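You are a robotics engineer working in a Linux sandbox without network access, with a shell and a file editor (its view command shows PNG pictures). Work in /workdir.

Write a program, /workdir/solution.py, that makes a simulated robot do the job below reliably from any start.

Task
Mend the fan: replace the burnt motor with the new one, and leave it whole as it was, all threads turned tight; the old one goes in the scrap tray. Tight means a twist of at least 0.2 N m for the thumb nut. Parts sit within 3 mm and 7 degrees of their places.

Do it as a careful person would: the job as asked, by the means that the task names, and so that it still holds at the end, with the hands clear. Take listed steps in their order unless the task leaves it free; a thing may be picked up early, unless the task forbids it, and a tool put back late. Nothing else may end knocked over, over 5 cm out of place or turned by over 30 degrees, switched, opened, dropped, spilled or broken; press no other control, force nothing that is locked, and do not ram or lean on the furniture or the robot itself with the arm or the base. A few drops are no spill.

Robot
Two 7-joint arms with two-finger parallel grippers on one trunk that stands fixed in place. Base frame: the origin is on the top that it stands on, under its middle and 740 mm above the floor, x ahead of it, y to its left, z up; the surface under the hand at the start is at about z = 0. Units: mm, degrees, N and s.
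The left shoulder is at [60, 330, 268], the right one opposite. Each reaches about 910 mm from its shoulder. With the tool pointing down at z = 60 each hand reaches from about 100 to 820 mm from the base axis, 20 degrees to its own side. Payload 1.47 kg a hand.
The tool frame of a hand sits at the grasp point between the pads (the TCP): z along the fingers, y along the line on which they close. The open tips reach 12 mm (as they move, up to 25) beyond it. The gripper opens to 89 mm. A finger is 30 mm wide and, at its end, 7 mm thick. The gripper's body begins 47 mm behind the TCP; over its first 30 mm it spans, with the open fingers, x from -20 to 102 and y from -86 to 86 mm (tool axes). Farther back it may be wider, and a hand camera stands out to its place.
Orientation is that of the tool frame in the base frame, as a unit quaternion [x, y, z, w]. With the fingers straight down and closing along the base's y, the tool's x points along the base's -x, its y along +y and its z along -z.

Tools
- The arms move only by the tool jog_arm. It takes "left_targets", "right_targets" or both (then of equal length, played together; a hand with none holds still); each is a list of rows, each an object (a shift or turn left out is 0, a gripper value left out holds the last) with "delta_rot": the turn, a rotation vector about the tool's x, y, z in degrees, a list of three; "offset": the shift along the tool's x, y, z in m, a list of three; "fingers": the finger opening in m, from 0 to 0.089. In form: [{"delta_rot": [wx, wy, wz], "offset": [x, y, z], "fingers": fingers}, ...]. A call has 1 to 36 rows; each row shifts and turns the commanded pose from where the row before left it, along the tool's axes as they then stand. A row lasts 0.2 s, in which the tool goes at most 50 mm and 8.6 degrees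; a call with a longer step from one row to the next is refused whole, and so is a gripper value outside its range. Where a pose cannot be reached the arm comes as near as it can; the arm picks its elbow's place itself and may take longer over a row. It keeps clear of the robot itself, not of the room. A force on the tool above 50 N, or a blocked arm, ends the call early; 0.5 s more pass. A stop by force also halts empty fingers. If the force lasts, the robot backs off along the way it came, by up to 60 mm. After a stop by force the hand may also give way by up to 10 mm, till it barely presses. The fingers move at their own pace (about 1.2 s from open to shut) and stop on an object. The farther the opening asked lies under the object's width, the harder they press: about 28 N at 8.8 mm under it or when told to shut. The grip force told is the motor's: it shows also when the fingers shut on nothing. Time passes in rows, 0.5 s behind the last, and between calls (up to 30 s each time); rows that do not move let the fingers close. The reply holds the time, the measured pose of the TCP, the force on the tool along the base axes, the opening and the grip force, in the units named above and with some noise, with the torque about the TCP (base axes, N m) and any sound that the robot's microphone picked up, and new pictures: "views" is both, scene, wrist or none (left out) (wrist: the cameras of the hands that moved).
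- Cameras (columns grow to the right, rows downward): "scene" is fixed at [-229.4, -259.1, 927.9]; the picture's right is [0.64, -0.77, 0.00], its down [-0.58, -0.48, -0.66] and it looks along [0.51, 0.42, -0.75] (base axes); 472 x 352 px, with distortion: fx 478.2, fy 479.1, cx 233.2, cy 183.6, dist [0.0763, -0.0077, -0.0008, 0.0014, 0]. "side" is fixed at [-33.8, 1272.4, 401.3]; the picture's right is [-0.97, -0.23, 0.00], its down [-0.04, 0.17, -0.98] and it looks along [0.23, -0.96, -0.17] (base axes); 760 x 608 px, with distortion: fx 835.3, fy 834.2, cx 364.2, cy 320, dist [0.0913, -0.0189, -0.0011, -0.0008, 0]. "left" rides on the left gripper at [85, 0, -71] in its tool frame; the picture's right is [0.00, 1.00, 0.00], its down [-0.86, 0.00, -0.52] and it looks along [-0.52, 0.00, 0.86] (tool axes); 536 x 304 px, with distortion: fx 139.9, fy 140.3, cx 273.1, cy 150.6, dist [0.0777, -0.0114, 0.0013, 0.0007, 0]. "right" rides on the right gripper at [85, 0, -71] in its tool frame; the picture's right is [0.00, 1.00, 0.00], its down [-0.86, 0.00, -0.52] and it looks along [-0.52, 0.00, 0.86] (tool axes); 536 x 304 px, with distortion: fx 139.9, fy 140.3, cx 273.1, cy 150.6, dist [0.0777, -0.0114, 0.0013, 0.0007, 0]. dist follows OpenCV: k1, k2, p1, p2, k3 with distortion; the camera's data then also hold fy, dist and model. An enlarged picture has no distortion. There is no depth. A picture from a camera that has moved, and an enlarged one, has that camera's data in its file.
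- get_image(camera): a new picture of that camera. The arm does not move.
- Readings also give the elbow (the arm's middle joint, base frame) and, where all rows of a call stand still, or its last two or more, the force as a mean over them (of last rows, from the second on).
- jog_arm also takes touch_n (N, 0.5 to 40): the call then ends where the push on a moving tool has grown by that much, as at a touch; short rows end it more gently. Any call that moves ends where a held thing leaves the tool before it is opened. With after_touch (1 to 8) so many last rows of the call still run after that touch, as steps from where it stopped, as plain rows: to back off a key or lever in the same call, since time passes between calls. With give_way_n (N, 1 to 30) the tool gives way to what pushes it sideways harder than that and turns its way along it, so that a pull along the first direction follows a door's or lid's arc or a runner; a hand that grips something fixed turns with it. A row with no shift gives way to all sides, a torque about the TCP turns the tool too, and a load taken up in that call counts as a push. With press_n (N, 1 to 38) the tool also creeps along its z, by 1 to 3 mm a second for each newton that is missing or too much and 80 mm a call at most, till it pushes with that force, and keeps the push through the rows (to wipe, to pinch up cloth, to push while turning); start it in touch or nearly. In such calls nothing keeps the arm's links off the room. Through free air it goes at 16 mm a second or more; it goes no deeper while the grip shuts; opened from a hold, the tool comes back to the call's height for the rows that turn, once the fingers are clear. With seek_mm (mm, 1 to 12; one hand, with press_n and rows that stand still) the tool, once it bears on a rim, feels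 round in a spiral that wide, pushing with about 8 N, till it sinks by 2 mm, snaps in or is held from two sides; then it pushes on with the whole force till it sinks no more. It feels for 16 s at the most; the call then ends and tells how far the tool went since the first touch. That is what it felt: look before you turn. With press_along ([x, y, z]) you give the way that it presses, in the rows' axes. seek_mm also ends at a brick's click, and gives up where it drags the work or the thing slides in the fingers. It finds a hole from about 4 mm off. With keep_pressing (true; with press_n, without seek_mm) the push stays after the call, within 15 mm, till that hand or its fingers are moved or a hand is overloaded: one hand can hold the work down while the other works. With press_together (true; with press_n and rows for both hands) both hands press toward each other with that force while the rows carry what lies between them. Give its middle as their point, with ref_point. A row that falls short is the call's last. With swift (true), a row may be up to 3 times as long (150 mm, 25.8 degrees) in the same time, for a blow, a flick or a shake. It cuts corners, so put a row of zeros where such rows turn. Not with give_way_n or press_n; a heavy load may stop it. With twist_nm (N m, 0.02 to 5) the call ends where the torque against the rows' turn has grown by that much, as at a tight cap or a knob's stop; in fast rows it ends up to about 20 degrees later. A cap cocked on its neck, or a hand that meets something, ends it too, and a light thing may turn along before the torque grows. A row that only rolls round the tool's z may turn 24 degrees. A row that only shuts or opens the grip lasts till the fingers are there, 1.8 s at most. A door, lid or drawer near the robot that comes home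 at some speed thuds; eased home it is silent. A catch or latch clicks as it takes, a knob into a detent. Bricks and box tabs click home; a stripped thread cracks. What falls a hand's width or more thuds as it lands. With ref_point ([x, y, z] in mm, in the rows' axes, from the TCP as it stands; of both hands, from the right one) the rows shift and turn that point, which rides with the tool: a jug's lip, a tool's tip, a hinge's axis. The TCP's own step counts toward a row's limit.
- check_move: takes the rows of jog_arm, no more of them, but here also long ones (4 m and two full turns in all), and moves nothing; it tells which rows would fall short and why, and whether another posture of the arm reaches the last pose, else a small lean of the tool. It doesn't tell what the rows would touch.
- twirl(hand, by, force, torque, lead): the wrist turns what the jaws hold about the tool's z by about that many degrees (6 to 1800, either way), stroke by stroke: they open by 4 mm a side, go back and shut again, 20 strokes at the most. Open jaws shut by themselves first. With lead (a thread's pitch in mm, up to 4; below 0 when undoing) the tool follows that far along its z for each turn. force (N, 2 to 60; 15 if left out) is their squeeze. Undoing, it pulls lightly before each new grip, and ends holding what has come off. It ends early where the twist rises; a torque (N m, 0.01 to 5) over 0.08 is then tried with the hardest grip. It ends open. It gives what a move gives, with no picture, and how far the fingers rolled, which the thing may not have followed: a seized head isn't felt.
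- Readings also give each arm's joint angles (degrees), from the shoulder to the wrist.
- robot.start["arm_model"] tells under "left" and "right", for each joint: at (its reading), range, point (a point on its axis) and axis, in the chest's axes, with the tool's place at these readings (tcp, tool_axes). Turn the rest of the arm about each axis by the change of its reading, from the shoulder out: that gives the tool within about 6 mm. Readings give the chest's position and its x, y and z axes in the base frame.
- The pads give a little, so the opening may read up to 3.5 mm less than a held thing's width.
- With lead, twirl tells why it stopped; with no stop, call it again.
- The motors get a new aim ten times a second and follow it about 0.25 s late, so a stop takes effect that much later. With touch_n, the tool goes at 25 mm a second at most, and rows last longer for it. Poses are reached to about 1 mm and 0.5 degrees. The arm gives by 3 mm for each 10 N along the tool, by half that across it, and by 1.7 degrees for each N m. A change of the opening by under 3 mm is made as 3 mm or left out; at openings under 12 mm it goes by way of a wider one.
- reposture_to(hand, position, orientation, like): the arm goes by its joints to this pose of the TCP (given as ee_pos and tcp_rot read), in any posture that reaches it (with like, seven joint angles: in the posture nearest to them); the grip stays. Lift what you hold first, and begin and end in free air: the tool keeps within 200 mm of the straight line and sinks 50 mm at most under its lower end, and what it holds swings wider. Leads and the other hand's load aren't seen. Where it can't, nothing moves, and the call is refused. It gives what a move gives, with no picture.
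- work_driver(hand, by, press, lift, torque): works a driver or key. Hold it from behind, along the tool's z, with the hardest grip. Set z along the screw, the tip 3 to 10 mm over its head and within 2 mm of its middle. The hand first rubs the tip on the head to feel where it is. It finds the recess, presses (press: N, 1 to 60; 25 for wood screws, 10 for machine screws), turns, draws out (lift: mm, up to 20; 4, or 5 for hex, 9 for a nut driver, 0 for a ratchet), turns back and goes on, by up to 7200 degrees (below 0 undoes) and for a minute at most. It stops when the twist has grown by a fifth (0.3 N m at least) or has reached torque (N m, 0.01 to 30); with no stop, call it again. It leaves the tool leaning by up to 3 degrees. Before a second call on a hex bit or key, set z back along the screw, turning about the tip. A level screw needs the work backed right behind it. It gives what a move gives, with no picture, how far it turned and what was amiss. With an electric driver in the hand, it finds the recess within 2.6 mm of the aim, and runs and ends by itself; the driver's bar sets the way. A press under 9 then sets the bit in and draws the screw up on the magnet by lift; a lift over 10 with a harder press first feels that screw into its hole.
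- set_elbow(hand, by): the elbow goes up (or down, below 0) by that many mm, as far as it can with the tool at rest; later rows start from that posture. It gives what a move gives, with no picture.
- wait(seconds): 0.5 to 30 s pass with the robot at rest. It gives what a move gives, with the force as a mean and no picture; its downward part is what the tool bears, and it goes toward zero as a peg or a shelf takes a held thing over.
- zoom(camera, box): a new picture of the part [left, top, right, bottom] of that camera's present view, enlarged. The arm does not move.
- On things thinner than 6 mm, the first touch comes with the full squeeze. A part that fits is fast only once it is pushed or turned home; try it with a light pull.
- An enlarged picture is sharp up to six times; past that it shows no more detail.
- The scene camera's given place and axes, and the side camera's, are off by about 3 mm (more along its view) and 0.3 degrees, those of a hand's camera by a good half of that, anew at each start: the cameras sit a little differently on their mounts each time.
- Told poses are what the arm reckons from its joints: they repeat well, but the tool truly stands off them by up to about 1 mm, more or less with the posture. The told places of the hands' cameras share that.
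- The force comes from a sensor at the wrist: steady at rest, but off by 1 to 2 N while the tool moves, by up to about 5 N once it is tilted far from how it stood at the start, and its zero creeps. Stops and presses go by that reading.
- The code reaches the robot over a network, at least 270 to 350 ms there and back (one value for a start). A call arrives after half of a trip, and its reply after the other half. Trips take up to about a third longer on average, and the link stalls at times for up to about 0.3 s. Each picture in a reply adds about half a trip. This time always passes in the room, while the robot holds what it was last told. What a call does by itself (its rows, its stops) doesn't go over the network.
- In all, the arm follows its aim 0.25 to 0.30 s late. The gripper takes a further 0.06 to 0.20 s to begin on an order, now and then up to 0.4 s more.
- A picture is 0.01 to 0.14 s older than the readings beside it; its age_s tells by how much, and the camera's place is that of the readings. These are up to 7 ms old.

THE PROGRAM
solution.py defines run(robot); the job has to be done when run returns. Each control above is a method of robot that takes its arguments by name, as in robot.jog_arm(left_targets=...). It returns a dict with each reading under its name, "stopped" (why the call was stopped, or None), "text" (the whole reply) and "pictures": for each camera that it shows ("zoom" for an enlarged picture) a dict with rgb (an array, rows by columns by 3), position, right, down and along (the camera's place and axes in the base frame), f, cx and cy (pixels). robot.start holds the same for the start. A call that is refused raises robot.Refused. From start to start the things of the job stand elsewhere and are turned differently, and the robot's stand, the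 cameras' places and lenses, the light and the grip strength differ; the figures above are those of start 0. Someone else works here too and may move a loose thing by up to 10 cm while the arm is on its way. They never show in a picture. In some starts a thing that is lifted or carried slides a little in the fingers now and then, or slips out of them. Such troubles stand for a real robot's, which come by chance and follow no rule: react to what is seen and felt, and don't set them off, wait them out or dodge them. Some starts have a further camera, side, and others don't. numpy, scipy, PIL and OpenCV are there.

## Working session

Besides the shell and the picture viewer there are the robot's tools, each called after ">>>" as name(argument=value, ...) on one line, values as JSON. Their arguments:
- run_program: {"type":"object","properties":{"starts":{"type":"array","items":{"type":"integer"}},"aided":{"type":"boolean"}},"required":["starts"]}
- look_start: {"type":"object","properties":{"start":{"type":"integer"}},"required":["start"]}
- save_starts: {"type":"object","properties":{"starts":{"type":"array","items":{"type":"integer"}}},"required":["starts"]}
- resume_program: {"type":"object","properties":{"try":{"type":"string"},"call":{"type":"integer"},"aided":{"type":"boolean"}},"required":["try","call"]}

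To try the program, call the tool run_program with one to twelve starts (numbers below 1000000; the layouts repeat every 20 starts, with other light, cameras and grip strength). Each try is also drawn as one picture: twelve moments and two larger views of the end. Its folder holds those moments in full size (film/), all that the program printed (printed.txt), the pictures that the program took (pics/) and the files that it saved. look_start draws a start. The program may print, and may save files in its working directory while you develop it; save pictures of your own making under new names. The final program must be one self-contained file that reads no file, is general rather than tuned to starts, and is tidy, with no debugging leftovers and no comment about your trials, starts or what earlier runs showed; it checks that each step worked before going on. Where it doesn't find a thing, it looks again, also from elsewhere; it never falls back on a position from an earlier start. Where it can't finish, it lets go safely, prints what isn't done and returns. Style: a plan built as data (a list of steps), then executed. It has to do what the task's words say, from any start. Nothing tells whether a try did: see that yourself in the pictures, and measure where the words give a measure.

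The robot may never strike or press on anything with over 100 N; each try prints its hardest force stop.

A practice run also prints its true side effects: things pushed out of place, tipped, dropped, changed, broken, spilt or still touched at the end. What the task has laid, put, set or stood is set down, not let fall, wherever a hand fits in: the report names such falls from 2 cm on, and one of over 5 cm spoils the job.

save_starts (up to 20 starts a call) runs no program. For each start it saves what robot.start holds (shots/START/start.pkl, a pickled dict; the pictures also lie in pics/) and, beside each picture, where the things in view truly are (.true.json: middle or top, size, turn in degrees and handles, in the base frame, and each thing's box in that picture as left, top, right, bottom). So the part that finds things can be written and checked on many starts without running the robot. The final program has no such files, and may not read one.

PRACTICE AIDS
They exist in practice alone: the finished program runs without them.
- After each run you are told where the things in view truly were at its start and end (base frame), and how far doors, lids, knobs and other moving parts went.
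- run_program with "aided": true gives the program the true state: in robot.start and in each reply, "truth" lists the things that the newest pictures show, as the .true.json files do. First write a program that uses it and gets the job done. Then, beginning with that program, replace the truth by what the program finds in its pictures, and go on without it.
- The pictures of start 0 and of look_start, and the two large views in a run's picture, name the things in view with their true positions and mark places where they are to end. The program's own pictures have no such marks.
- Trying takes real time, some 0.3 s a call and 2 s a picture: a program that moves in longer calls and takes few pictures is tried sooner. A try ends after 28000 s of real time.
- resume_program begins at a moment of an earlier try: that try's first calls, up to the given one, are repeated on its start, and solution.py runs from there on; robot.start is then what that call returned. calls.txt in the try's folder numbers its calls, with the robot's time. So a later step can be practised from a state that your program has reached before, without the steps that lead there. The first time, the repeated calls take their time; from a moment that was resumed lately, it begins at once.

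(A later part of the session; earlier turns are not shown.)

```bash
cd /workdir && cat src/d_arm.py src/e_room.py
```

```text
# ---------------------------------------------------------------------------------------- arms

class Trouble(Exception):
    """A step did not go as planned."""


class Slipped(Trouble):
    """The part has left the fingers."""


class Moved(Trouble):
    """A thing is no longer where it was seen."""


class Link:
    """The robot and its latest readings."""

    def __init__(self, robot):
        self.robot, self.readings = robot, dict(robot.start)

    def call(self, control, **arguments):
        try:
            reply = getattr(self.robot, control)(**arguments)
        except self.robot.Refused as refusal:
            raise Trouble(f"{control} was refused: {refusal}") from refusal
        self.readings.update(reply)
        return reply


class Arm:
    GIVE = np.array([0.15, 0.15, 0.3])      # mm for each newton, along the tool's axes

    def __init__(self, link, side):
        start = link.robot.start
        self.link, self.side, self.outward = link, side, 1 if side == "left" else -1
        model, chest = start["arm_model"][side], Pose(start["chest position"], np.array(start["chest axes"]).T)
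        self.zero, self.limits = np.array(model["at"]), np.array(model["range"])
        self.pivots, self.axes = chest(model["point"]), unit(np.array(model["axis"]) @ chest.R.T)
        self.tool = chest * Pose(model["tcp"], np.array(model["tool_axes"]).T)
        self.shoulder = self.pivots[0]
        self.lens = View(start["pictures"][side], fingers=[(gripper(round(self.opening)), self.pose)])
        self.lens_tool = self.pose
        self.mount = np.zeros(6)
        self.aim = self.pose
        self.load = self.grip = None        # the thing held, and its pose in the tool frame
        self.flipped = False                # the wrist is to be turned over, to reach close to the shoulder
        self.resting, self.rest_posture = False, self.joints
        self.station = self.joints, self.pose       # where it stays while the other arm works
        self.way_back = []                  # while it holds the fan down: the poses by which it came

    def read(self, name):
        return np.array(self.link.readings[f"{self.side}_{name}"], float)

    @property
    def pose(self):
        return Pose(self.read("ee_pos"), Rotation.from_quat(self.read("tcp_rot")).as_matrix())

    @property
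    def joints(self):
        return self.read("joint angles")

    @property
    def force(self):
        return self.read("contact_force")

    @property
    def opening(self):
        return float(self.read("grip_width"))

    def holds(self, thing):
        wide_enough = self.opening > 0.6 * thing.handling.width
        return wide_enough and self.opening < thing.handling.width + 4 and self.read("gripper_force") > 3

    def bodies(self, pose, opening=None):
        """The hand, with what it carries, as (shape, pose) for a pose of the tool."""
        hand = [(gripper(round(self.opening if opening is None else opening)), pose), (WRIST, pose)]
        return hand + ([(self.load.shape, pose * self.grip)] if self.load else [])

    # Kinematics: each of these works on many postures at once.

    def forward(self, joints):
        """The joints' places and axes, and the tool's place and turn."""
        R, t = np.tile(np.eye(3), (len(joints), 1, 1)), np.zeros((len(joints), 3))
        places, axes = [], []
        for pivot, axis, angles in zip(self.pivots, self.axes, (joints - self.zero).T):
            places.append(R @ pivot + t)
            axes.append(R @ axis)
            turn = Rotation.from_rotvec(axes[-1] * angles[:, None], degrees=True).as_matrix()
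            R, t = turn @ R, np.einsum("nij,nj->ni", turn, t - places[-1]) + places[-1]
        return np.stack(places, 1), np.stack(axes, 1), R @ self.tool.t + t, R @ self.tool.R

    def solve(self, joints, goal, free=np.ones(7)):
        """Bring the tool to goal by the least joint movement; also tells which postures get there."""
        for _ in range(20):
            places, axes, t, R = self.forward(joints)
            error = np.hstack([goal.t - t, 250 * Rotation.from_matrix(goal.R @ R.transpose(0, 2, 1)).as_rotvec()])
            reached = np.linalg.norm(error, axis=1) < 1.5
            if reached.all():
                break
            J = np.concatenate([np.cross(axes, t[:, None] - places), 250 * axes], 2) * free[:, None]
            step = (J @ np.linalg.solve(J.transpose(0, 2, 1) @ J + 100 * np.eye(6), error[..., None]))[..., 0]
            joints = joints + np.degrees(step / np.maximum(1, np.abs(step).max(1, keepdims=True) / 0.35))
        return joints, reached

    def postures(self, goal, flipped):
        """Postures that reach goal, with the elbow swung to either side."""
        rolls = (0,) if goal.lean > 165 else (-70, 0, 70)
        seeds = [(-10, 150, roll - 180 * side, -45) for roll in rolls for side in (-1, 1)] if flipped else \
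            [(-20, 130, roll, 60) for roll in rolls]
        joints = np.array([[0, lift, swing, bend, roll, pitch, 0.0]
                           for lift, bend, roll, pitch in seeds for swing in range(-75, 76, 15)])
        _, axes, t, _ = self.forward(joints)
        bearings = [np.arctan2(p[..., 1] - self.shoulder[1], p[..., 0] - self.shoulder[0]) for p in (goal.t, t)]
        joints[:, 0] = np.degrees(bearings[0] - bearings[1]) * axes[:, 0, 2]
        _, axes, _, R = self.forward(joints)
        roll = R.transpose(0, 2, 1) @ goal.R
        joints[:, 6] = (np.degrees(np.arctan2(roll[:, 1, 0] - roll[:, 0, 1], roll[:, 0, 0] + roll[:, 1, 1]))
                        * (axes[:, 6] * R[:, :, 2]).sum(1))
        joints, reached = self.solve(joints, goal, free=np.array([1, 1, 0, 1, 1, 1, 1]))
        joints = wrap(joints[reached] - self.limits.mean(1)) + self.limits.mean(1)
        return joints[(joints[:, 5] < 0) == flipped]

    def tool_poses(self, joints):
        return [Pose(t, R) for t, R in zip(*self.forward(joints)[2:])]

    def skeleton(self, joints):
        """Points along the upper arm, the forearm and the hand."""
        places, _, t, _ = self.forward(joints)
        corners = [places[:, 1], places[:, 3], places[:, 5], places[:, 6], t]
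        return np.stack([a + (b - a) * share for a, b in zip(corners, corners[1:]) for share in (0.5, 1)], 1)

    # Moves

    def command(self, control, **arguments):
        """A call that moves this arm; checks afterwards that the load is still there."""
        self.resting = False
        reply = self.link.call(control, **arguments)
        if reply["stopped"]:
            self.take_aim()
        if self.load and not self.holds(self.load):
            thing, self.load = self.load, None
            thing.place, thing.pose = "lost", upright(*self.pose.t[:2], 0, thing.pose.yaw)
            raise Slipped(f"the {thing.name} slipped out of the fingers")
        return reply

    def take_aim(self):
        pose = self.pose
        self.aim = pose.shifted(-pose.R @ (self.GIVE * (self.force @ pose.R)))

    def jog(self, rows, **options):
        return self.command("jog_arm", **{f"{self.side}_targets": rows}, **options)

    @staticmethod
    def rows(start, goal, step):
        count = int(max(np.linalg.norm(goal.t - start.t) / step, np.linalg.norm(start.turn_to(goal)) / 8)) + 1
        poses = [start.towards(goal, k / count) for k in range(count + 1)]
        return [{"offset": (a.inverse(b.t) / 1000).tolist(), "delta_rot": a.turn_to(b).tolist()}
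                for a, b in zip(poses, poses[1:])]

    def move(self, goal, step=40.0, touch=None, opening=None):
        """Go in a straight line.  With touch, stop at that force and tell whether it was felt."""
        rows = self.rows(self.aim, goal, step)
        if opening is not None:
            rows[0]["fingers"] = opening / 1000
        self.aim = goal
        for first in range(0, len(rows), 36):
            stopped = self.jog(rows[first:first + 36], **({"touch_n": touch} if touch else {}))["stopped"]
            if stopped and touch and "as much as was asked" in stopped:
                return True
            if stopped:
                raise Trouble(f"the {self.side} arm was stopped: {stopped}")
        return False

    def settle(self, goal, within=1.0, opening=None):
        """Go to a pose in free air and correct what is left."""
        self.move(goal, opening=opening)
        for _ in range(2):
            if np.linalg.norm(self.pose.t - goal.t) < within and np.linalg.norm(self.pose.turn_to(goal)) < 0.6:
                return
            self.aim = self.pose
            self.move(goal)
        if np.linalg.norm(self.pose.t - goal.t) > within + 2:
            raise Trouble(f"the {self.side} hand did not get to its place")

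    def can_move(self, goal):
        rows = self.rows(self.aim, goal, 30)[:36]
        return "fall short" not in self.link.call("check_move", **{f"{self.side}_targets": rows})["text"]

    def swing(self, goal, joints):
        """Go to a pose by the joints."""
        self.aim, start = goal, self.aim
        try:
            stopped = self.command("reposture_to", hand=self.side, position=goal.t.tolist(), like=joints.tolist(),
                                   orientation=Rotation.from_matrix(goal.R).as_quat().tolist())["stopped"]
        except Trouble:
            self.take_aim()
            raise
        if stopped:
            raise Trouble(f"the {self.side} arm was stopped: {stopped}")

    def set_fingers(self, opening):
        if abs(opening - self.opening) > 2:
            self.jog([{"fingers": opening / 1000}, {}])

    def push(self, force, rounds=5, until=None):
        """Bear on what the hand touches till the force on the tool is this one (base axes).
        Ends early, and says so, when the sound named by until is heard."""
        for _ in range(rounds):
            missing = force - self.force
            if np.linalg.norm(missing) < 1 + 0.05 * np.linalg.norm(force):
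                break
            self.move(self.aim.shifted(-self.aim.R @ (0.9 * self.GIVE * (missing @ self.aim.R))), step=2.5)
            if until and until in self.link.readings["text"]:
                return True
        return False

    def twirl(self, **options):
        reply = self.link.call("twirl", hand=self.side, **options)
        self.take_aim()
        return reply

    def look(self, points=None, margin=0.0):
        """A picture from this hand, enlarged to the points and margin mm round them."""
        if points is None:
            picture = self.link.call("get_image", camera=self.side)["pictures"][self.side]
        else:
            points = np.vstack([points + [x, y, 0] for x, y in product((-margin, margin), repeat=2)])
            pixels = self.lens.project((self.lens_tool * self.pose.inverse)(points))
            full = np.array(self.lens.rgb.shape[1::-1])
            low, high = np.clip(pixels.min(0), 0, full), np.clip(pixels.max(0), 0, full)
            size = np.clip(high - low, full / 6, full)
            low = np.clip((low + high - size) / 2, 0, full - size)
            box = [int(edge) for edge in (*low, *(low + size))]
            picture = self.link.call("zoom", camera=self.side, box=box)["pictures"]["zoom"]
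        return View(picture, self.mount, [(gripper(round(self.opening)), self.pose)])


# ------------------------------------------------------------------------------------ planning

HOVER = 205     # the TCP's height at which a hand and its load pass over the fan
HIGH = 380      # and over the leaflet
first = itemgetter(0)

# Ways for shut fingers to bear on the frame's plate from the side, below the guard: the place (x, y) on the
# plate, the hand's swing away from straight out, and its tilt.
HOLDS = [(36, 68, 0, -38), (40, 73, 15, -38), (38, 68, 0, 47), (40, 66, 15, 55), (36, 72, 30, 55)]


def above(pose):
    return pose.at_height(max(HOVER, pose.t[2]))


class Room:
    """What stands round the arms, and the choice of postures and ways that keep clear of it."""

    def __init__(self, arms, things):
        self.arms, self.things = arms, things
        self.low, self.high = np.array([-600.0, -525]), np.array([640.0, 525])    # walls may begin here
        self.failures = []          # (arm, tool pose) that have not worked in the present step

    def other(self, arm):
        return self.arms[arm is self.arms[0]]

    def note(self, thing, pose):
        """Keep a thing's pose; the parts in the fan go with its frame."""
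        thing.pose = pose
        for part in self.things.values():
            if part.place == "fan" and self.things["frame"].pose:
                part.pose = self.seat(part)

    def seat(self, part):
        return self.things["frame"].pose * part.seat

    def bodies(self, *but):
        return [(thing.shape, thing.pose) for thing in self.things.values()
                if thing.pose and thing.place not in ("hand", "lost") and thing not in but]

    def obstacles(self, arm, *but):
        other_hand = self.other(arm).station[1]
        return self.bodies(*but) + [(MAST, Pose()), (COLUMNS, Pose()), (gripper(0), other_hand), (WRIST, other_hand)]

    def elbow_room(self, arm, joints):
        """How many mm each posture has to spare towards the walls, the mast and the other arm."""
        points, other = arm.skeleton(joints), self.other(arm)
        others = other.skeleton(other.station[0][None])[0]
        walls = np.minimum(points[..., :2] - self.low, self.high - points[..., :2]).min((1, 2)) - 125
        mast = MAST.distance(points[:, :-2]).min(1) - 75
        apart = np.linalg.norm(points[:, :-2, None] - others[:-2], axis=3).min((1, 2)) - 135
        return np.min([walls, mast, apart], 0)

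    def strain(self, arm, joints):
        """How awkward each posture is; infinite where it must not be taken."""
        slack = np.minimum(joints - arm.limits[:, 0], arm.limits[:, 1] - joints)
        slack = np.column_stack([slack, joints[:, 3] - 35, np.abs(joints[:, 5]) - 8])
        spare = self.elbow_room(arm, joints)
        cost = 5 * (ramp(-slack, -25, -5) ** 2).sum(1) + 3 * ramp(-spare, -40, 0) ** 2 + (joints[:, 2] / 50) ** 2
        return np.where((slack.min(1) < 5) | (spare < 0), np.inf, cost)

    def postures(self, arm, poses, flipped):
        """Postures for the last of some poses that lie on one straight way, and the way's strain."""
        joints = arm.postures(poses[0], flipped)
        costs = np.zeros(len(joints))
        for pose in poses if len(joints) else ():
            joints, reached = arm.solve(joints, pose)
            costs = np.where(reached, costs + self.strain(arm, joints), np.inf)
        return joints, costs

    def crowding(self, bodies, obstacles, least):
        gaps = np.array([gap(bodies, [obstacle]) for obstacle in obstacles])
        return np.inf if gaps.min() < least else 8 * ((1 - gaps / 25) ** 2).sum()

    def cost(self, arm, poses, opening, flipped, but=None):
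        """How ill it suits an arm to work at the first of these poses, coming by way of the others."""
        cost = sum(20.0 for failed, pose in self.failures if failed is arm
                   and np.linalg.norm(pose.t - poses[0].t) + np.linalg.norm(pose.turn_to(poses[0])) < 40)
        for pose, least in zip(poses, (1.5, 8, 8)):
            cost += self.crowding([(gripper(round(opening)), pose), (WRIST, pose)], self.obstacles(arm, but), least)
        return cost + self.postures(arm, poses, flipped)[1].min(initial=np.inf) if cost < np.inf else cost

    def best_place(self, part, places, arm, grip, flipped):
        """The (cost, place) at which an arm best holds a part; the places come in order of liking."""
        best = (np.inf, None)
        for rank, place in enumerate(places):
            if rank / 20 + 4 < best[0]:
                tool = place * grip.inverse
                cost = rank / 20 + self.cost(arm, [tool, above(tool)], part.handling.opening, flipped, part)
                best = min(best, (cost + np.linalg.norm(tool.t - arm.shoulder) / 300, place), key=first)
        return best

    def best_grip(self, part, onward=(), arms=None):
        """The (cost, arm, grip, flipped) with which a part is best taken and brought to one of the onward places."""
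        best = (np.inf, None, None, False)
        for flipped, arm, grip in product((False, True), arms or self.arms, part.handling.grips()):
            cost = 10.0 * flipped + arm.resting + (180 - grip.lean) / 5
            for places in ([part.pose], onward):
                if places and cost < best[0]:
                    cost += self.best_place(part, places, arm, grip, flipped)[0]
            best = min(best, (cost, arm, grip, flipped), key=first)
        return best

    def best_hold(self, part):
        """The arm that best holds the frame's plate down while the other pulls a part, the poses of its
        way there in the frame's axes, and whether its wrist is flipped."""
        frame, holds = self.things["frame"], []
        for (x, y, swing, tilt), mirror, side in product(HOLDS, (-1, 1), range(0, 360, 90)):
            out = upright(yaw=mirror * swing)([0, 1, 0])
            tool = hand_down([mirror * x, y, 6], mirror * swing - 90 * np.sign(tilt), tilt)
            tool = tool * Pose([15 * np.sign(tilt), 0, -24])
            way = [upright(yaw=side) * tool.shifted(out * far).raised(up) for far, up in ((0, 0), (42, 36), (48, 170))]
            poses = [frame.pose * pose for pose in way]
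            if poses[-1].t[0] > frame.pose.t[0] - 100:
                holds += [(self.cost(arm, poses, 0, flipped, frame) + 4 * (tilt > 0) + 20 * flipped, arm, way, flipped)
                          for arm, flipped in product(self.arms, (False, True))]
        best = (np.inf,)
        for cost, arm, way, flipped in sorted(holds, key=first):
            if cost + 3 < best[0]:
                joints, costs = self.postures(arm, [frame.pose * pose for pose in way + way[:1]], flipped)
                station, arm.station = arm.station, (joints[costs.argmin()], frame.pose * way[0])
                cost += self.best_grip(part, arms=[self.other(arm)])[0]
                arm.station, best = station, min(best, (cost, arm, way, flipped), key=first)
        if best[0] == np.inf:
            raise Trouble("no hand can hold the fan down")
        return best[1:]

    # Travel

    def is_clear(self, arm, start, end):
        """Whether the arm can go evenly by its joints from one posture to another."""
        joints = np.linspace(start, end, int(np.abs((end - start) / [4, 4, 4, 4, 8, 8, 12]).max()) + 3)
        poses, spare, other = arm.tool_poses(joints), self.elbow_room(arm, joints), self.other(arm)
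        if (spare.min() < min(0, spare[0], spare[-1]) - 3
                or min(pose.t[2] for pose in poses) < min(poses[0].t[2], poses[-1].t[2]) - 40
                or arm.load and min(pose.lean for pose in poses) < 135):
            return False
        obstacles = self.obstacles(arm) + other.bodies(other.pose)
        least = min(gap(arm.bodies(pose), obstacles, 20) for pose in (poses[0], poses[-1])) - 3
        return all(gap(arm.bodies(pose), obstacles) > least for pose in poses)

    def route(self, arm, end):
        """A clear chain of postures from the present one to end: direct, lifted, or by some detour."""
        start = arm.joints
        ends = np.array([start, end])
        low = arm.tool_poses(ends)
        high = [pose.at_height(max(pose.t[2], HIGH - 60 * (joints[5] < 0))) for pose, joints in zip(low, ends)]
        up, down = (arm.solve(joints[None], pose)[0][0] for joints, pose in zip(ends, high))
        halfway = []
        for (a, b), joints in ((low, ends.mean(0)[None]), (high, (up + down)[None] / 2)):
            halfway.append(arm.solve(joints, Pose((a.t + b.t) / 2, arm.tool_poses(joints)[0].R))[0][0])
        detours = np.random.default_rng(0).normal(size=(200, 7)) * [40, 25, 20, 20, 25, 10, 0]
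        detours = (up + down) / 2 + detours * np.linspace(0.3, 1.5, 200)[:, None]
        for vias in ([], halfway[:1], [up], [down], [up, down], *([up, via, down] for via in (halfway[1], *detours))):
            chain = [start, *vias, end]
            legs = sorted(zip(chain, chain[1:]), key=lambda leg: -np.abs(leg[1] - leg[0]).max())
            if (all((arm.limits[:, 0] + 5 < via).all() and (via < arm.limits[:, 1] - 5).all() for via in vias)
                    and all(self.is_clear(arm, *leg) for leg in legs)):
                return chain
        return None

    def travel(self, arm, *poses):
        """Bring a hand through free air to the last of these poses, in a posture that suits them all."""
        other = self.other(arm)
        if not other.resting and not other.way_back:
            self.rest(other)
        self.go(arm, poses)

    def go(self, arm, poses):
        joints, costs = self.postures(arm, poses, arm.flipped)
        costs = costs + np.abs(joints - arm.joints)[:, :6].sum(1) / 200
        for choice in np.argsort(costs)[:min(5, np.isfinite(costs).sum())]:
            if np.abs(joints[choice] - arm.joints).max() < 12:
                return arm.settle(poses[-1], within=2)
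            chain = self.route(arm, joints[choice])
            if chain:
                steps = [np.linspace(a, b, int(np.abs(b - a)[:6].max() / 75) + 2)[1:] for a, b in zip(chain, chain[1:])]
                steps = np.vstack(steps)
                steps = steps[np.r_[np.abs(np.diff(steps, axis=0)).max(1) > 2, True]]
                for pose, posture in zip(arm.tool_poses(steps)[:-1] + [poses[-1]], steps):
                    arm.swing(pose, posture)
                return
        raise Trouble(f"the {arm.side} arm has no clear way")

    def rest(self, arm):
        """Put an arm out of the other's way, where its camera overlooks the table."""
        end = self.high[1] if arm.outward > 0 else -self.low[1]
        aside = np.clip(end - 150 - abs(arm.shoulder[1]), 0, 260)
        place = arm.shoulder[:2] + [np.sqrt(370 ** 2 - aside ** 2), arm.outward * aside]
        arm.flipped = False
        self.go(arm, [hand_down([*place, HIGH], arm.outward * aside / 4)])
        arm.resting, arm.rest_posture, arm.station = True, arm.joints, (arm.joints, arm.pose)
```

```bash
cd /workdir && cat src/f_job.py
```

```text
# ------------------------------------------------------------------------------------- finding

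TABLE = (-100, -800), (700, 900)
LOOKOUTS = [((420, 200, HIGH), 0), ((300, 420, 300), 60), ((400, 60, 320), 90), ((330, 250, 300), 150)]


class Finder:
    """Finds things with the hand cameras and notes their poses in the room."""

    def __init__(self, room):
        self.room, self.frame = room, room.things["frame"]
        self.chart = None           # of the whole table, from the last survey

    def covers(self, arm, *but):
        """The bodies that may hide something from a hand's camera."""
        return self.room.bodies(self.room.things["leaflet"], *but) + arm.bodies(arm.pose)[2:]

    def confirm(self, arm, thing, guess, play=8.0):
        """Look closely at where a thing is thought to stand, and note its pose if it is there."""
        shape = thing.shape
        view = arm.look(guess(shape.points), margin=play + 6)
        turn = min(np.degrees(play / shape.radius), 12) * (shape.period > 1)
        pose, score = fit(view, shape, guess, [play, play, 0, 0, 0, turn], self.covers(arm, thing))
        if score < 0.45 or (not arm.load and likeness(view, shape, pose) < 0.1):
            return False
        self.room.note(thing, pose)
        return True

    def search(self, arms, chart, thing):
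        """Try the likeliest places for a thing on a chart, with the nearest camera first."""
        for score, guess in chart.search(thing.shape):
            taken = any(np.linalg.norm(pose.t - guess.t) < 0.4 * shape.radius + 5 and pose.t[2] < 3
                        for shape, pose in self.room.bodies(thing))
            if score < 0.1 or taken:
                continue
            if thing.pose:
                guess = upright(*guess.t, thing.pose.yaw + wrap(guess.yaw - thing.pose.yaw, thing.shape.period))
            if thing.shape is LEAFLET:
                self.room.note(thing, guess)
                return True
            if any(self.confirm(arm, thing, guess, 12)
                   for arm in sorted(arms, key=lambda arm: np.linalg.norm(arm.pose.t - guess.t))):
                return True
        return False

    def survey(self, missing):
        """Look over the whole table, from more and more places, till these things are found."""
        for arm in self.room.arms:
            self.room.rest(arm)
        views = [arm.look() for arm in self.room.arms]
        self.note_walls(Chart(views, *TABLE, 3))
        bounds = np.maximum(TABLE[0], self.room.low), self.room.high
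        self.chart = chart = Chart(views, *bounds, 3)
        missing = [thing for thing in missing if not self.search(self.room.arms, chart, thing)]
        for ((x, y, z), yaw), arm in product(LOOKOUTS, self.room.arms):
            if not missing:
                return
            try:
                self.room.travel(arm, hand_down([x, arm.outward * y, z if self.room.things["leaflet"].pose else HIGH],
                                                arm.outward * yaw))
            except Trouble:
                continue
            chart = Chart(chart.views + [arm.look()], *bounds, 3)
            missing = [thing for thing in missing if not self.search([arm], chart, thing)]
        if missing:
            raise Trouble(f"the {missing[0].name} is not to be found")

    def note_walls(self, chart):
        """There is no wall above the mat."""
        mat = chart.layer("mat", 0) > 0.8
        xs, ys = chart.grid[mat.sum(1) > 60, 0, 0], chart.grid[0, mat.sum(0) > 60, 1]
        if len(xs) and len(ys):
            self.room.low[1] = min(self.room.low[1], ys.min())
            self.room.high = np.maximum(self.room.high, [xs.max(), ys.max()])

    def check(self, arm, thing):
        """Look at a thing once more.  If it is not where it was, find it and ask for a new start."""
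        before = thing.pose
        if self.confirm(arm, thing, before):
            return
        near = before.t[:2] - 170, before.t[:2] + 170
        if not self.search([arm], Chart([arm.look(before(thing.shape.points), margin=120)], *near, 2), thing):
            self.room.go(arm, [above(arm.pose)])
            self.survey([thing])
        raise Moved(f"the {thing.name} has been moved")

    def watch(self, arm):
        """Check on those things on the table in whose place a camera now shows bare mat."""
        views = [each.look() for each in self.room.arms]
        for thing in self.room.things.values():
            if thing.place == "table":
                body = thing.pose(np.vstack([points for name, points in thing.shape.colours.items() if name != "mat"]))
                if max(view.sample(view.colour("mat"), view.project(body)[None]).mean() for view in views) > 0.8:
                    self.check(arm, thing)

    def bare_places(self, arm):
        """Poses in which an arm's load would stand free on the mat, the handiest first."""
        chart, shape = self.chart, arm.load.shape
        bare = np.uint8(chart.layer("mat", 0) > 0.5)
        for body, pose in self.room.bodies():
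            cells = (pose(body.points)[:, :2] - chart.low) / chart.cell
            cv2.fillConvexPoly(bare, cv2.convexHull(np.int32(cells[:, ::-1]).copy()), 0)
        free = distance_transform_edt(bare) * chart.cell
        spots = chart.grid[::7, ::7][free[::7, ::7] > 45]
        reach = np.linalg.norm(spots - arm.shoulder[:2], axis=1)
        awkward = np.abs(reach - np.clip(reach, 290, 520)) + 2 * np.maximum(0, 150 - spots[:, 0])
        spots = spots[np.argsort(np.linalg.norm(spots - self.frame.pose.t[:2], axis=1) + 3 * awkward)]
        places = (upright(*spot, 0, yaw) for spot in spots for yaw in range(0, 360, 45))
        return list(islice((place for place in places if chart.lookup(free, place(shape.points[::3])).min() > 33), 400))

    def check_grip(self, arm):
        """See how the load lies in the fingers."""
        part, held = arm.load, arm.pose * arm.grip
        view = arm.look(held(part.shape.points), margin=8)
        twist = 3 * (part.shape.period > 1)
        snug, snug_score = fit(view, part.shape, held, [1.5, 0.7, 0.3, 0.3, 1, twist], axes=arm.pose.R)
        slid, slid_score = fit(view, part.shape, held, [6, 0.7, 8, 1, 12, 2 * twist], axes=arm.pose.R)
        if max(snug_score, slid_score) < 0.4:
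            raise Trouble(f"the {part.name} lies askew in the fingers")
        arm.grip = arm.pose.inverse * (slid if slid_score > snug_score + 0.06 else snug)

    def sits(self, arm, part):
        """Whether the camera shows a part in its place in the fan."""
        self.check(arm, self.frame)
        seat = self.room.seat(part)
        view = arm.look(seat(part.shape.points), margin=10)
        twist = 5 * (part.shape.period > 1)
        pose, score = fit(view, part.shape, seat, [0.5, 0.5, 8, 4, 4, twist], self.covers(arm, part))
        return score > 0.35 and abs(pose.t[2] - seat.t[2]) < 3 and pose.lean < 6


# ----------------------------------------------------------------------------------------- job

class Job:
    """The steps of the plan.  Each goes on from the state it finds, so it can be begun again."""

    def __init__(self, robot):
        link = Link(robot)
        self.arms = [Arm(link, side) for side in ("left", "right")]
        self.things = list_things()
        self.frame = self.things["frame"]
        self.room = Room(self.arms, self.things)
        self.finder = Finder(self.room)
        self.working = None         # the arm that is at work, and the tool pose it is making for

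    @property
    def carrier(self):
        return next((arm for arm in self.arms if arm.load), None)

    # Getting to know the table and the fan

    def survey(self, *things):
        for arm in self.arms:
            arm.move(arm.aim.at_height(max(HIGH, arm.aim.t[2])))
        self.finder.survey(things)

    def calibrate(self, frame):
        """Learn how each camera sits on its hand, by looking at the fan from several sides."""
        for arm in self.arms:
            poses = [hand_down(frame.pose([0, 0, HOVER + 25]), yaw) for yaw in range(0, 360, 15)]
            costs = np.array([self.room.cost(arm, [pose], 89, False) for pose in poses])
            best = np.argmin(costs + np.roll(costs, -12))
            views = []
            for pose in (poses[best], poses[(best + 12) % 24]):
                self.room.travel(arm, pose)
                self.finder.check(arm, frame)
                views.append(arm.look(frame.pose(FRAME.points), margin=8))
            arm.mount, pose = calibrate(views, FRAME, frame.pose)
            self.room.note(frame, pose)

    def note_yaw(self, part):
        """See how a part is turned in the fan."""
        _, arm, grip, arm.flipped = self.room.best_grip(part)
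        self.room.travel(arm, above(part.pose * grip.inverse))
        self.finder.check(arm, self.frame)
        view, covers = arm.look(part.pose(part.shape.points), margin=8), self.finder.covers(arm, part)
        fits = [fit(view, part.shape, part.pose * upright(yaw=yaw), [1, 1, 0, 0, 0, 8], covers)
                for yaw in range(0, part.shape.period, 12)]
        pose, score = max(fits, key=lambda found: found[1])
        if score < 0.4:
            raise Trouble(f"the {part.name} is not seen in the fan")
        part.seat = upright(*part.seat.t, pose.yaw - self.frame.pose.yaw)
        self.room.note(self.frame, self.frame.pose)

    def note_layout(self, *parts):
        """The frame looks the same from its four sides; the parts in it tell which is which."""
        arm = min(self.arms, key=lambda arm: arm.resting)
        poses = [hand_down(self.frame.pose([0, 0, HOVER]), yaw) for yaw in range(0, 360, 30)]
        self.room.travel(arm, min(poses, key=lambda pose: self.room.cost(arm, [pose], 89, arm.flipped)))
        self.finder.check(arm, self.frame)
        view, scores = arm.look(self.frame.pose(circle(70, 40)), margin=8), {}
        for turn in range(0, 360, 90):
            bodies = [(part.shape, self.frame.pose * upright(yaw=turn) * part.seat) for part in parts]
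            scores[turn] = np.mean([fit(view, *body, [1, 1, 0, 0, 0, 1], [b for b in bodies if b is not body])[1]
                                    for body in bodies])
        turn = max(scores, key=scores.get)
        if scores[turn] < 0.5:
            raise Trouble("the parts in the fan are not seen")
        for thing in self.things.values():
            if thing.seat and thing not in parts and thing.shape in (GUARD, WHEEL):
                thing.seat = upright(yaw=-turn) * thing.seat
        self.room.note(self.frame, self.frame.pose * upright(yaw=turn))

    # Taking hold and letting go

    def reach(self, part, places=(), arms=None):
        """Bring an open hand round a part, in a grip that also suits the places it will go to."""
        _, arm, grip, flipped = self.room.best_grip(part, places, arms)
        if arm is None:
            raise Trouble(f"no hand can get at the {part.name}")
        tool, arm.flipped, arm.grip = part.pose * grip.inverse, flipped, grip
        self.working = arm, tool
        self.room.travel(arm, tool, above(tool))
        arm.set_fingers(part.handling.opening)
        self.finder.check(arm, self.frame if part.place == "fan" else part)
        if part.place != "fan":
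            arm.settle((part.pose * grip.inverse).at_height(125))
            self.finder.check(arm, part)
        tool = part.pose * grip.inverse
        if not arm.can_move(tool):
            raise Trouble(f"the {arm.side} hand cannot go down to the {part.name}")
        arm.settle(tool.raised(min(part.shape.high[2] + 10, 75)))
        if arm.move(tool, step=4, touch=6):
            raise Trouble(f"the fingers met something on their way to the {part.name}")
        arm.settle(tool)
        return arm

    def grasp(self, arm, part):
        arm.set_fingers(part.handling.squeeze)
        if not arm.holds(part):
            raise Trouble(f"the fingers missed the {part.name}")
        arm.load, part.place = part, "hand"

    def release(self, arm, place):
        part, arm.load = arm.load, None
        part.place = place
        self.room.note(part, arm.pose * arm.grip)
        arm.set_fingers(part.handling.opening)

    def rise(self, arm):
        """Go straight up to the height of travel, slowly at first."""
        if arm.pose.t[2] < HOVER - 3:
            if arm.move(arm.aim.raised(12), step=3, touch=12):
                raise Trouble(f"the {arm.side} hand is caught")
            arm.move(above(arm.aim), step=20)

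    def fetch(self, part, places):
        """Get a part into a hand, in a grip that suits one of these places.  Where it stands
        awkwardly for that, it is first put down somewhere else."""
        self.recover(part)
        for _ in range(3):
            if part.place == "table":
                arm = self.reach(part, places if self.room.best_grip(part, places)[1] else ())
                self.grasp(arm, part)
                self.rise(arm)
            arm = self.carrier
            if self.room.best_place(part, places, arm, arm.grip, arm.flipped)[1]:
                return
            self.park(part)
        raise Trouble(f"no grip suits the {part.name}")

    def carry(self, places):
        """Bring the load above the best of these places."""
        arm = self.carrier
        _, place = self.room.best_place(arm.load, places, arm, arm.grip, arm.flipped)
        if place is None:
            raise Trouble(f"the {arm.load.name} cannot be brought to its place")
        tool = place * arm.grip.inverse
        self.working = arm, tool
        self.room.travel(arm, tool, above(tool))
        return arm, place

    def lower(self, arm, place, where):
        """Set the load down from above place, by touch."""
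        part, tool = arm.load, place * arm.grip.inverse
        if not arm.can_move(tool):
            raise Trouble(f"the {arm.side} hand cannot go down there")
        arm.move(tool.raised(45), step=25)
        touched = arm.move(tool.raised(12), step=5, touch=4) or arm.move(tool.raised(-6), step=1.5, touch=2.5)
        if not touched or arm.pose.t[2] > tool.t[2] + 10:
            raise Trouble(f"the {part.name} did not come to stand")
        self.release(arm, where)
        part.pose = upright(*part.pose.t[:2], place.t[2], part.pose.yaw)
        self.rise(arm)

    def park(self, part):
        """Put a part that is in the hand down on the mat."""
        arm, place = self.carry(self.finder.bare_places(self.carrier))
        self.finder.watch(arm)
        self.lower(arm, place, "table")
        self.finder.check(arm, part)

    def hold_down(self, part):
        """Hold the frame down with one hand, so that the other can pull a part off."""
        arm, way, flipped = self.room.best_hold(part)
        self.working, arm.flipped = (arm, self.frame.pose * way[0]), flipped
        self.room.travel(arm, *(self.frame.pose * pose for pose in way))
        arm.set_fingers(0)
        self.finder.check(arm, self.frame)
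        tool, *way = (self.frame.pose * pose for pose in way)
        arm.move(way[0], step=25)
        arm.way_back = [tool.raised(10), *way]
        if (arm.move(tool.raised(8), step=5, touch=5) or not arm.move(tool.raised(-5), step=1.5, touch=3)
                or abs(arm.pose.t[2] - tool.t[2]) > 5):
            raise Trouble("the fingers did not come to bear on the frame")
        arm.push(np.array([0, 0, 35.0]))
        arm.station = arm.joints, arm.pose
        return arm

    def end_hold(self, arm):
        way, arm.way_back = arm.way_back, []
        arm.station = arm.rest_posture, arm.tool_poses(arm.rest_posture[None])[0]
        for pose, step in zip(way, (4, 15, 30)):
            arm.move(pose, step=step)

    def recover(self, part):
        """Find a part that has left the fingers."""
        if part.place == "lost":
            arm = self.working[0]
            if self.finder.sits(arm, part):
                part.place = "fan"
            else:
                part.place = "table"
                self.finder.check(arm, part)
            self.room.note(part, part.pose)

    # Taking the fan apart

    def pull(self, part, places=()):
        """Draw a part straight up out of the fan."""
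        holder = self.hold_down(part) if part.tight else None
        arm = self.reach(part, places, [self.room.other(holder)] if holder else None)
        self.grasp(arm, part)
        if holder:
            arm.move(arm.aim.raised(22), step=1.5)
        elif arm.move(arm.aim.raised(part.handling.lead), step=2.5, touch=9):
            arm.push(np.zeros(3))
            self.release(arm, "fan")
            part.tight = True
            raise Trouble(f"the {part.name} sits tight")
        self.rise(arm)
        if holder:
            self.end_hold(holder)

    def take_off(self, part):
        self.recover(part)
        if part.place == "fan":
            self.pull(part)
        if part.place == "hand":
            self.park(part)

    def unscrew(self, nut):
        self.recover(nut)
        if nut.place == "fan":
            arm = self.reach(nut)
            for _ in range(5):
                stopped = arm.twirl(by=-1800, force=30, lead=-1.0)["stopped"]
                if stopped:
                    break
            if not stopped or "come off" not in stopped or not arm.holds(nut):
                raise Trouble(f"the {nut.name} has not come off: {stopped}")
            arm.load, nut.place = nut, "hand"
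            self.rise(arm)
        if nut.place == "hand":
            self.park(nut)

    def scrap(self, motor):
        tray = self.things["tray"]
        spots = sorted(product((-22, 0, 22), repeat=2), key=np.linalg.norm)
        places = [upright(x, y, 4, yaw) for x, y in spots for yaw in range(0, 360, 45)]
        places = [tray.pose * place for place in places if gap([(motor.shape, place.raised(10))], [(TRAY, Pose())]) > 8]
        self.recover(motor)
        if motor.place == "fan":
            self.pull(motor, places if self.room.best_grip(motor, places)[1] else ())
        self.fetch(motor, places)
        arm, place = self.carry(places)
        inside = tray.pose.inverse * place
        self.finder.check(arm, tray)
        self.lower(arm, tray.pose * inside, "tray")

    # Building it up again

    def offer(self, part, rest_at=0.0):
        """Bring a part down into the fan till it touches, rest_at mm above its seat at the most."""
        self.fetch(part, [self.room.seat(part)])
        arm, _ = self.carry([self.room.seat(part)])
        for dx, dy in ((0, 0), (0, 0), (1, 0), (-1, 0), (0, 1), (0, -1)):
            self.finder.check(arm, self.frame)
            self.finder.check_grip(arm)
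            tool = (self.room.seat(part) * arm.grip.inverse).shifted([dx, dy, 0])
            if not arm.can_move(tool):
                raise Trouble(f"the {arm.side} hand cannot go down into the fan")
            arm.settle(tool.raised(part.handling.lead + 12), within=0.7)
            if arm.move(tool.raised(-3), step=2, touch=4) and arm.pose.t[2] < tool.t[2] + rest_at + 2.5:
                return arm, tool
            self.rise(arm)
        raise Trouble(f"the {part.name} does not go into its place")

    def leave(self, arm, part):
        self.release(arm, "fan")
        self.rise(arm)
        if not self.finder.sits(arm, part):
            print(f"the {part.name} does not sit in its place")

    def put_in(self, part):
        if part.place != "fan":
            arm, _ = self.offer(part)
            self.leave(arm, part)

    def snap_on(self, part):
        if part.place != "fan":
            arm, tool = self.offer(part, rest_at=5.5)
            for force in (12, 24, 34, 42):
                if arm.push(np.array([0, 0, force]), rounds=2, until="heard"):
                    break
            arm.push(np.zeros(3))
            if not arm.move(arm.aim.raised(6), step=0.5, touch=3):
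                raise Trouble(f"the {part.name} has not caught")
            arm.push(np.zeros(3))
            self.leave(arm, part)

    def screw_on(self, nut):
        if nut.place != "fan":
            arm, tool = self.offer(nut, rest_at=8.5)
            self.release(arm, "fan")
            for _ in range(5):
                stopped = arm.twirl(by=1800, force=30, lead=1.0, torque=0.3)["stopped"]
                if stopped:
                    break
            if not stopped or "twist" not in stopped or arm.pose.t[2] > tool.t[2] + 3:
                raise Trouble(f"the {nut.name} is not tight: {stopped}")
            self.rise(arm)
            if not self.finder.sits(arm, nut):
                print(f"the {nut.name} does not sit in its place")

    def clear_hands(self):
        for arm in self.arms:
            self.room.rest(arm)

    # Going through the plan

    def back_off(self):
        """Get both hands up into free air."""
        for arm in sorted(self.arms, key=lambda arm: bool(arm.way_back)):
            if arm.way_back:
                self.end_hold(arm)
            elif arm.pose.t[2] < HOVER - 3:
                if not arm.load and arm.read("gripper_force") > 3:
                    arm.set_fingers(min(89, arm.opening + 14))
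                self.rise(arm)

    def carry_out(self, step, names):
        """Do one step, beginning it again where it goes wrong."""
        self.room.failures = []
        for tries_left in range(6, -1, -1):
            try:
                self.back_off()
                return step(self, *(self.things[name] for name in names))
            except Trouble as trouble:
                if not tries_left:
                    raise
                print(f"Beginning a step again: {trouble}")
                if self.working and not isinstance(trouble, (Moved, Slipped)):
                    self.room.failures.append(self.working)

    def give_up(self):
        """Put down what is held and draw back, as far as that can be done."""
        for action in (self.back_off, lambda: self.carrier and self.park(self.carrier.load), self.clear_hands):
            try:
                action()
            except Trouble as trouble:
                print(f"While drawing back: {trouble}")


PLAN = [
    (Job.survey, "leaflet", "tray", "frame", "new motor"),
    (Job.calibrate, "frame"),
    (Job.take_off, "guard"),
    (Job.note_yaw, "wheel"),
    (Job.take_off, "wheel"),
    (Job.note_layout, "burnt motor", "bridge", "first nut", "second nut"),
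    (Job.unscrew, "first nut"),
    (Job.unscrew, "second nut"),
    (Job.take_off, "bridge"),
    (Job.take_off, "grommet"),
    (Job.scrap, "burnt motor"),
    (Job.put_in, "new motor"),
    (Job.put_in, "grommet"),
    (Job.put_in, "bridge"),
    (Job.screw_on, "first nut"),
    (Job.screw_on, "second nut"),
    (Job.put_in, "wheel"),
    (Job.snap_on, "guard"),
    (Job.clear_hands,),
]


def run(robot):
    job = Job(robot)
    for done, (step, *names) in enumerate(PLAN):
        try:
            job.carry_out(step, names)
        except Trouble as trouble:
            print(f"Giving up: {trouble}")
            job.give_up()
            print("Not done:", "; ".join(f"{step.__name__} {', '.join(names)}".replace("_", " ").strip()
                                         for step, *names in PLAN[done:]))
            return
    print("The fan is mended.")
```

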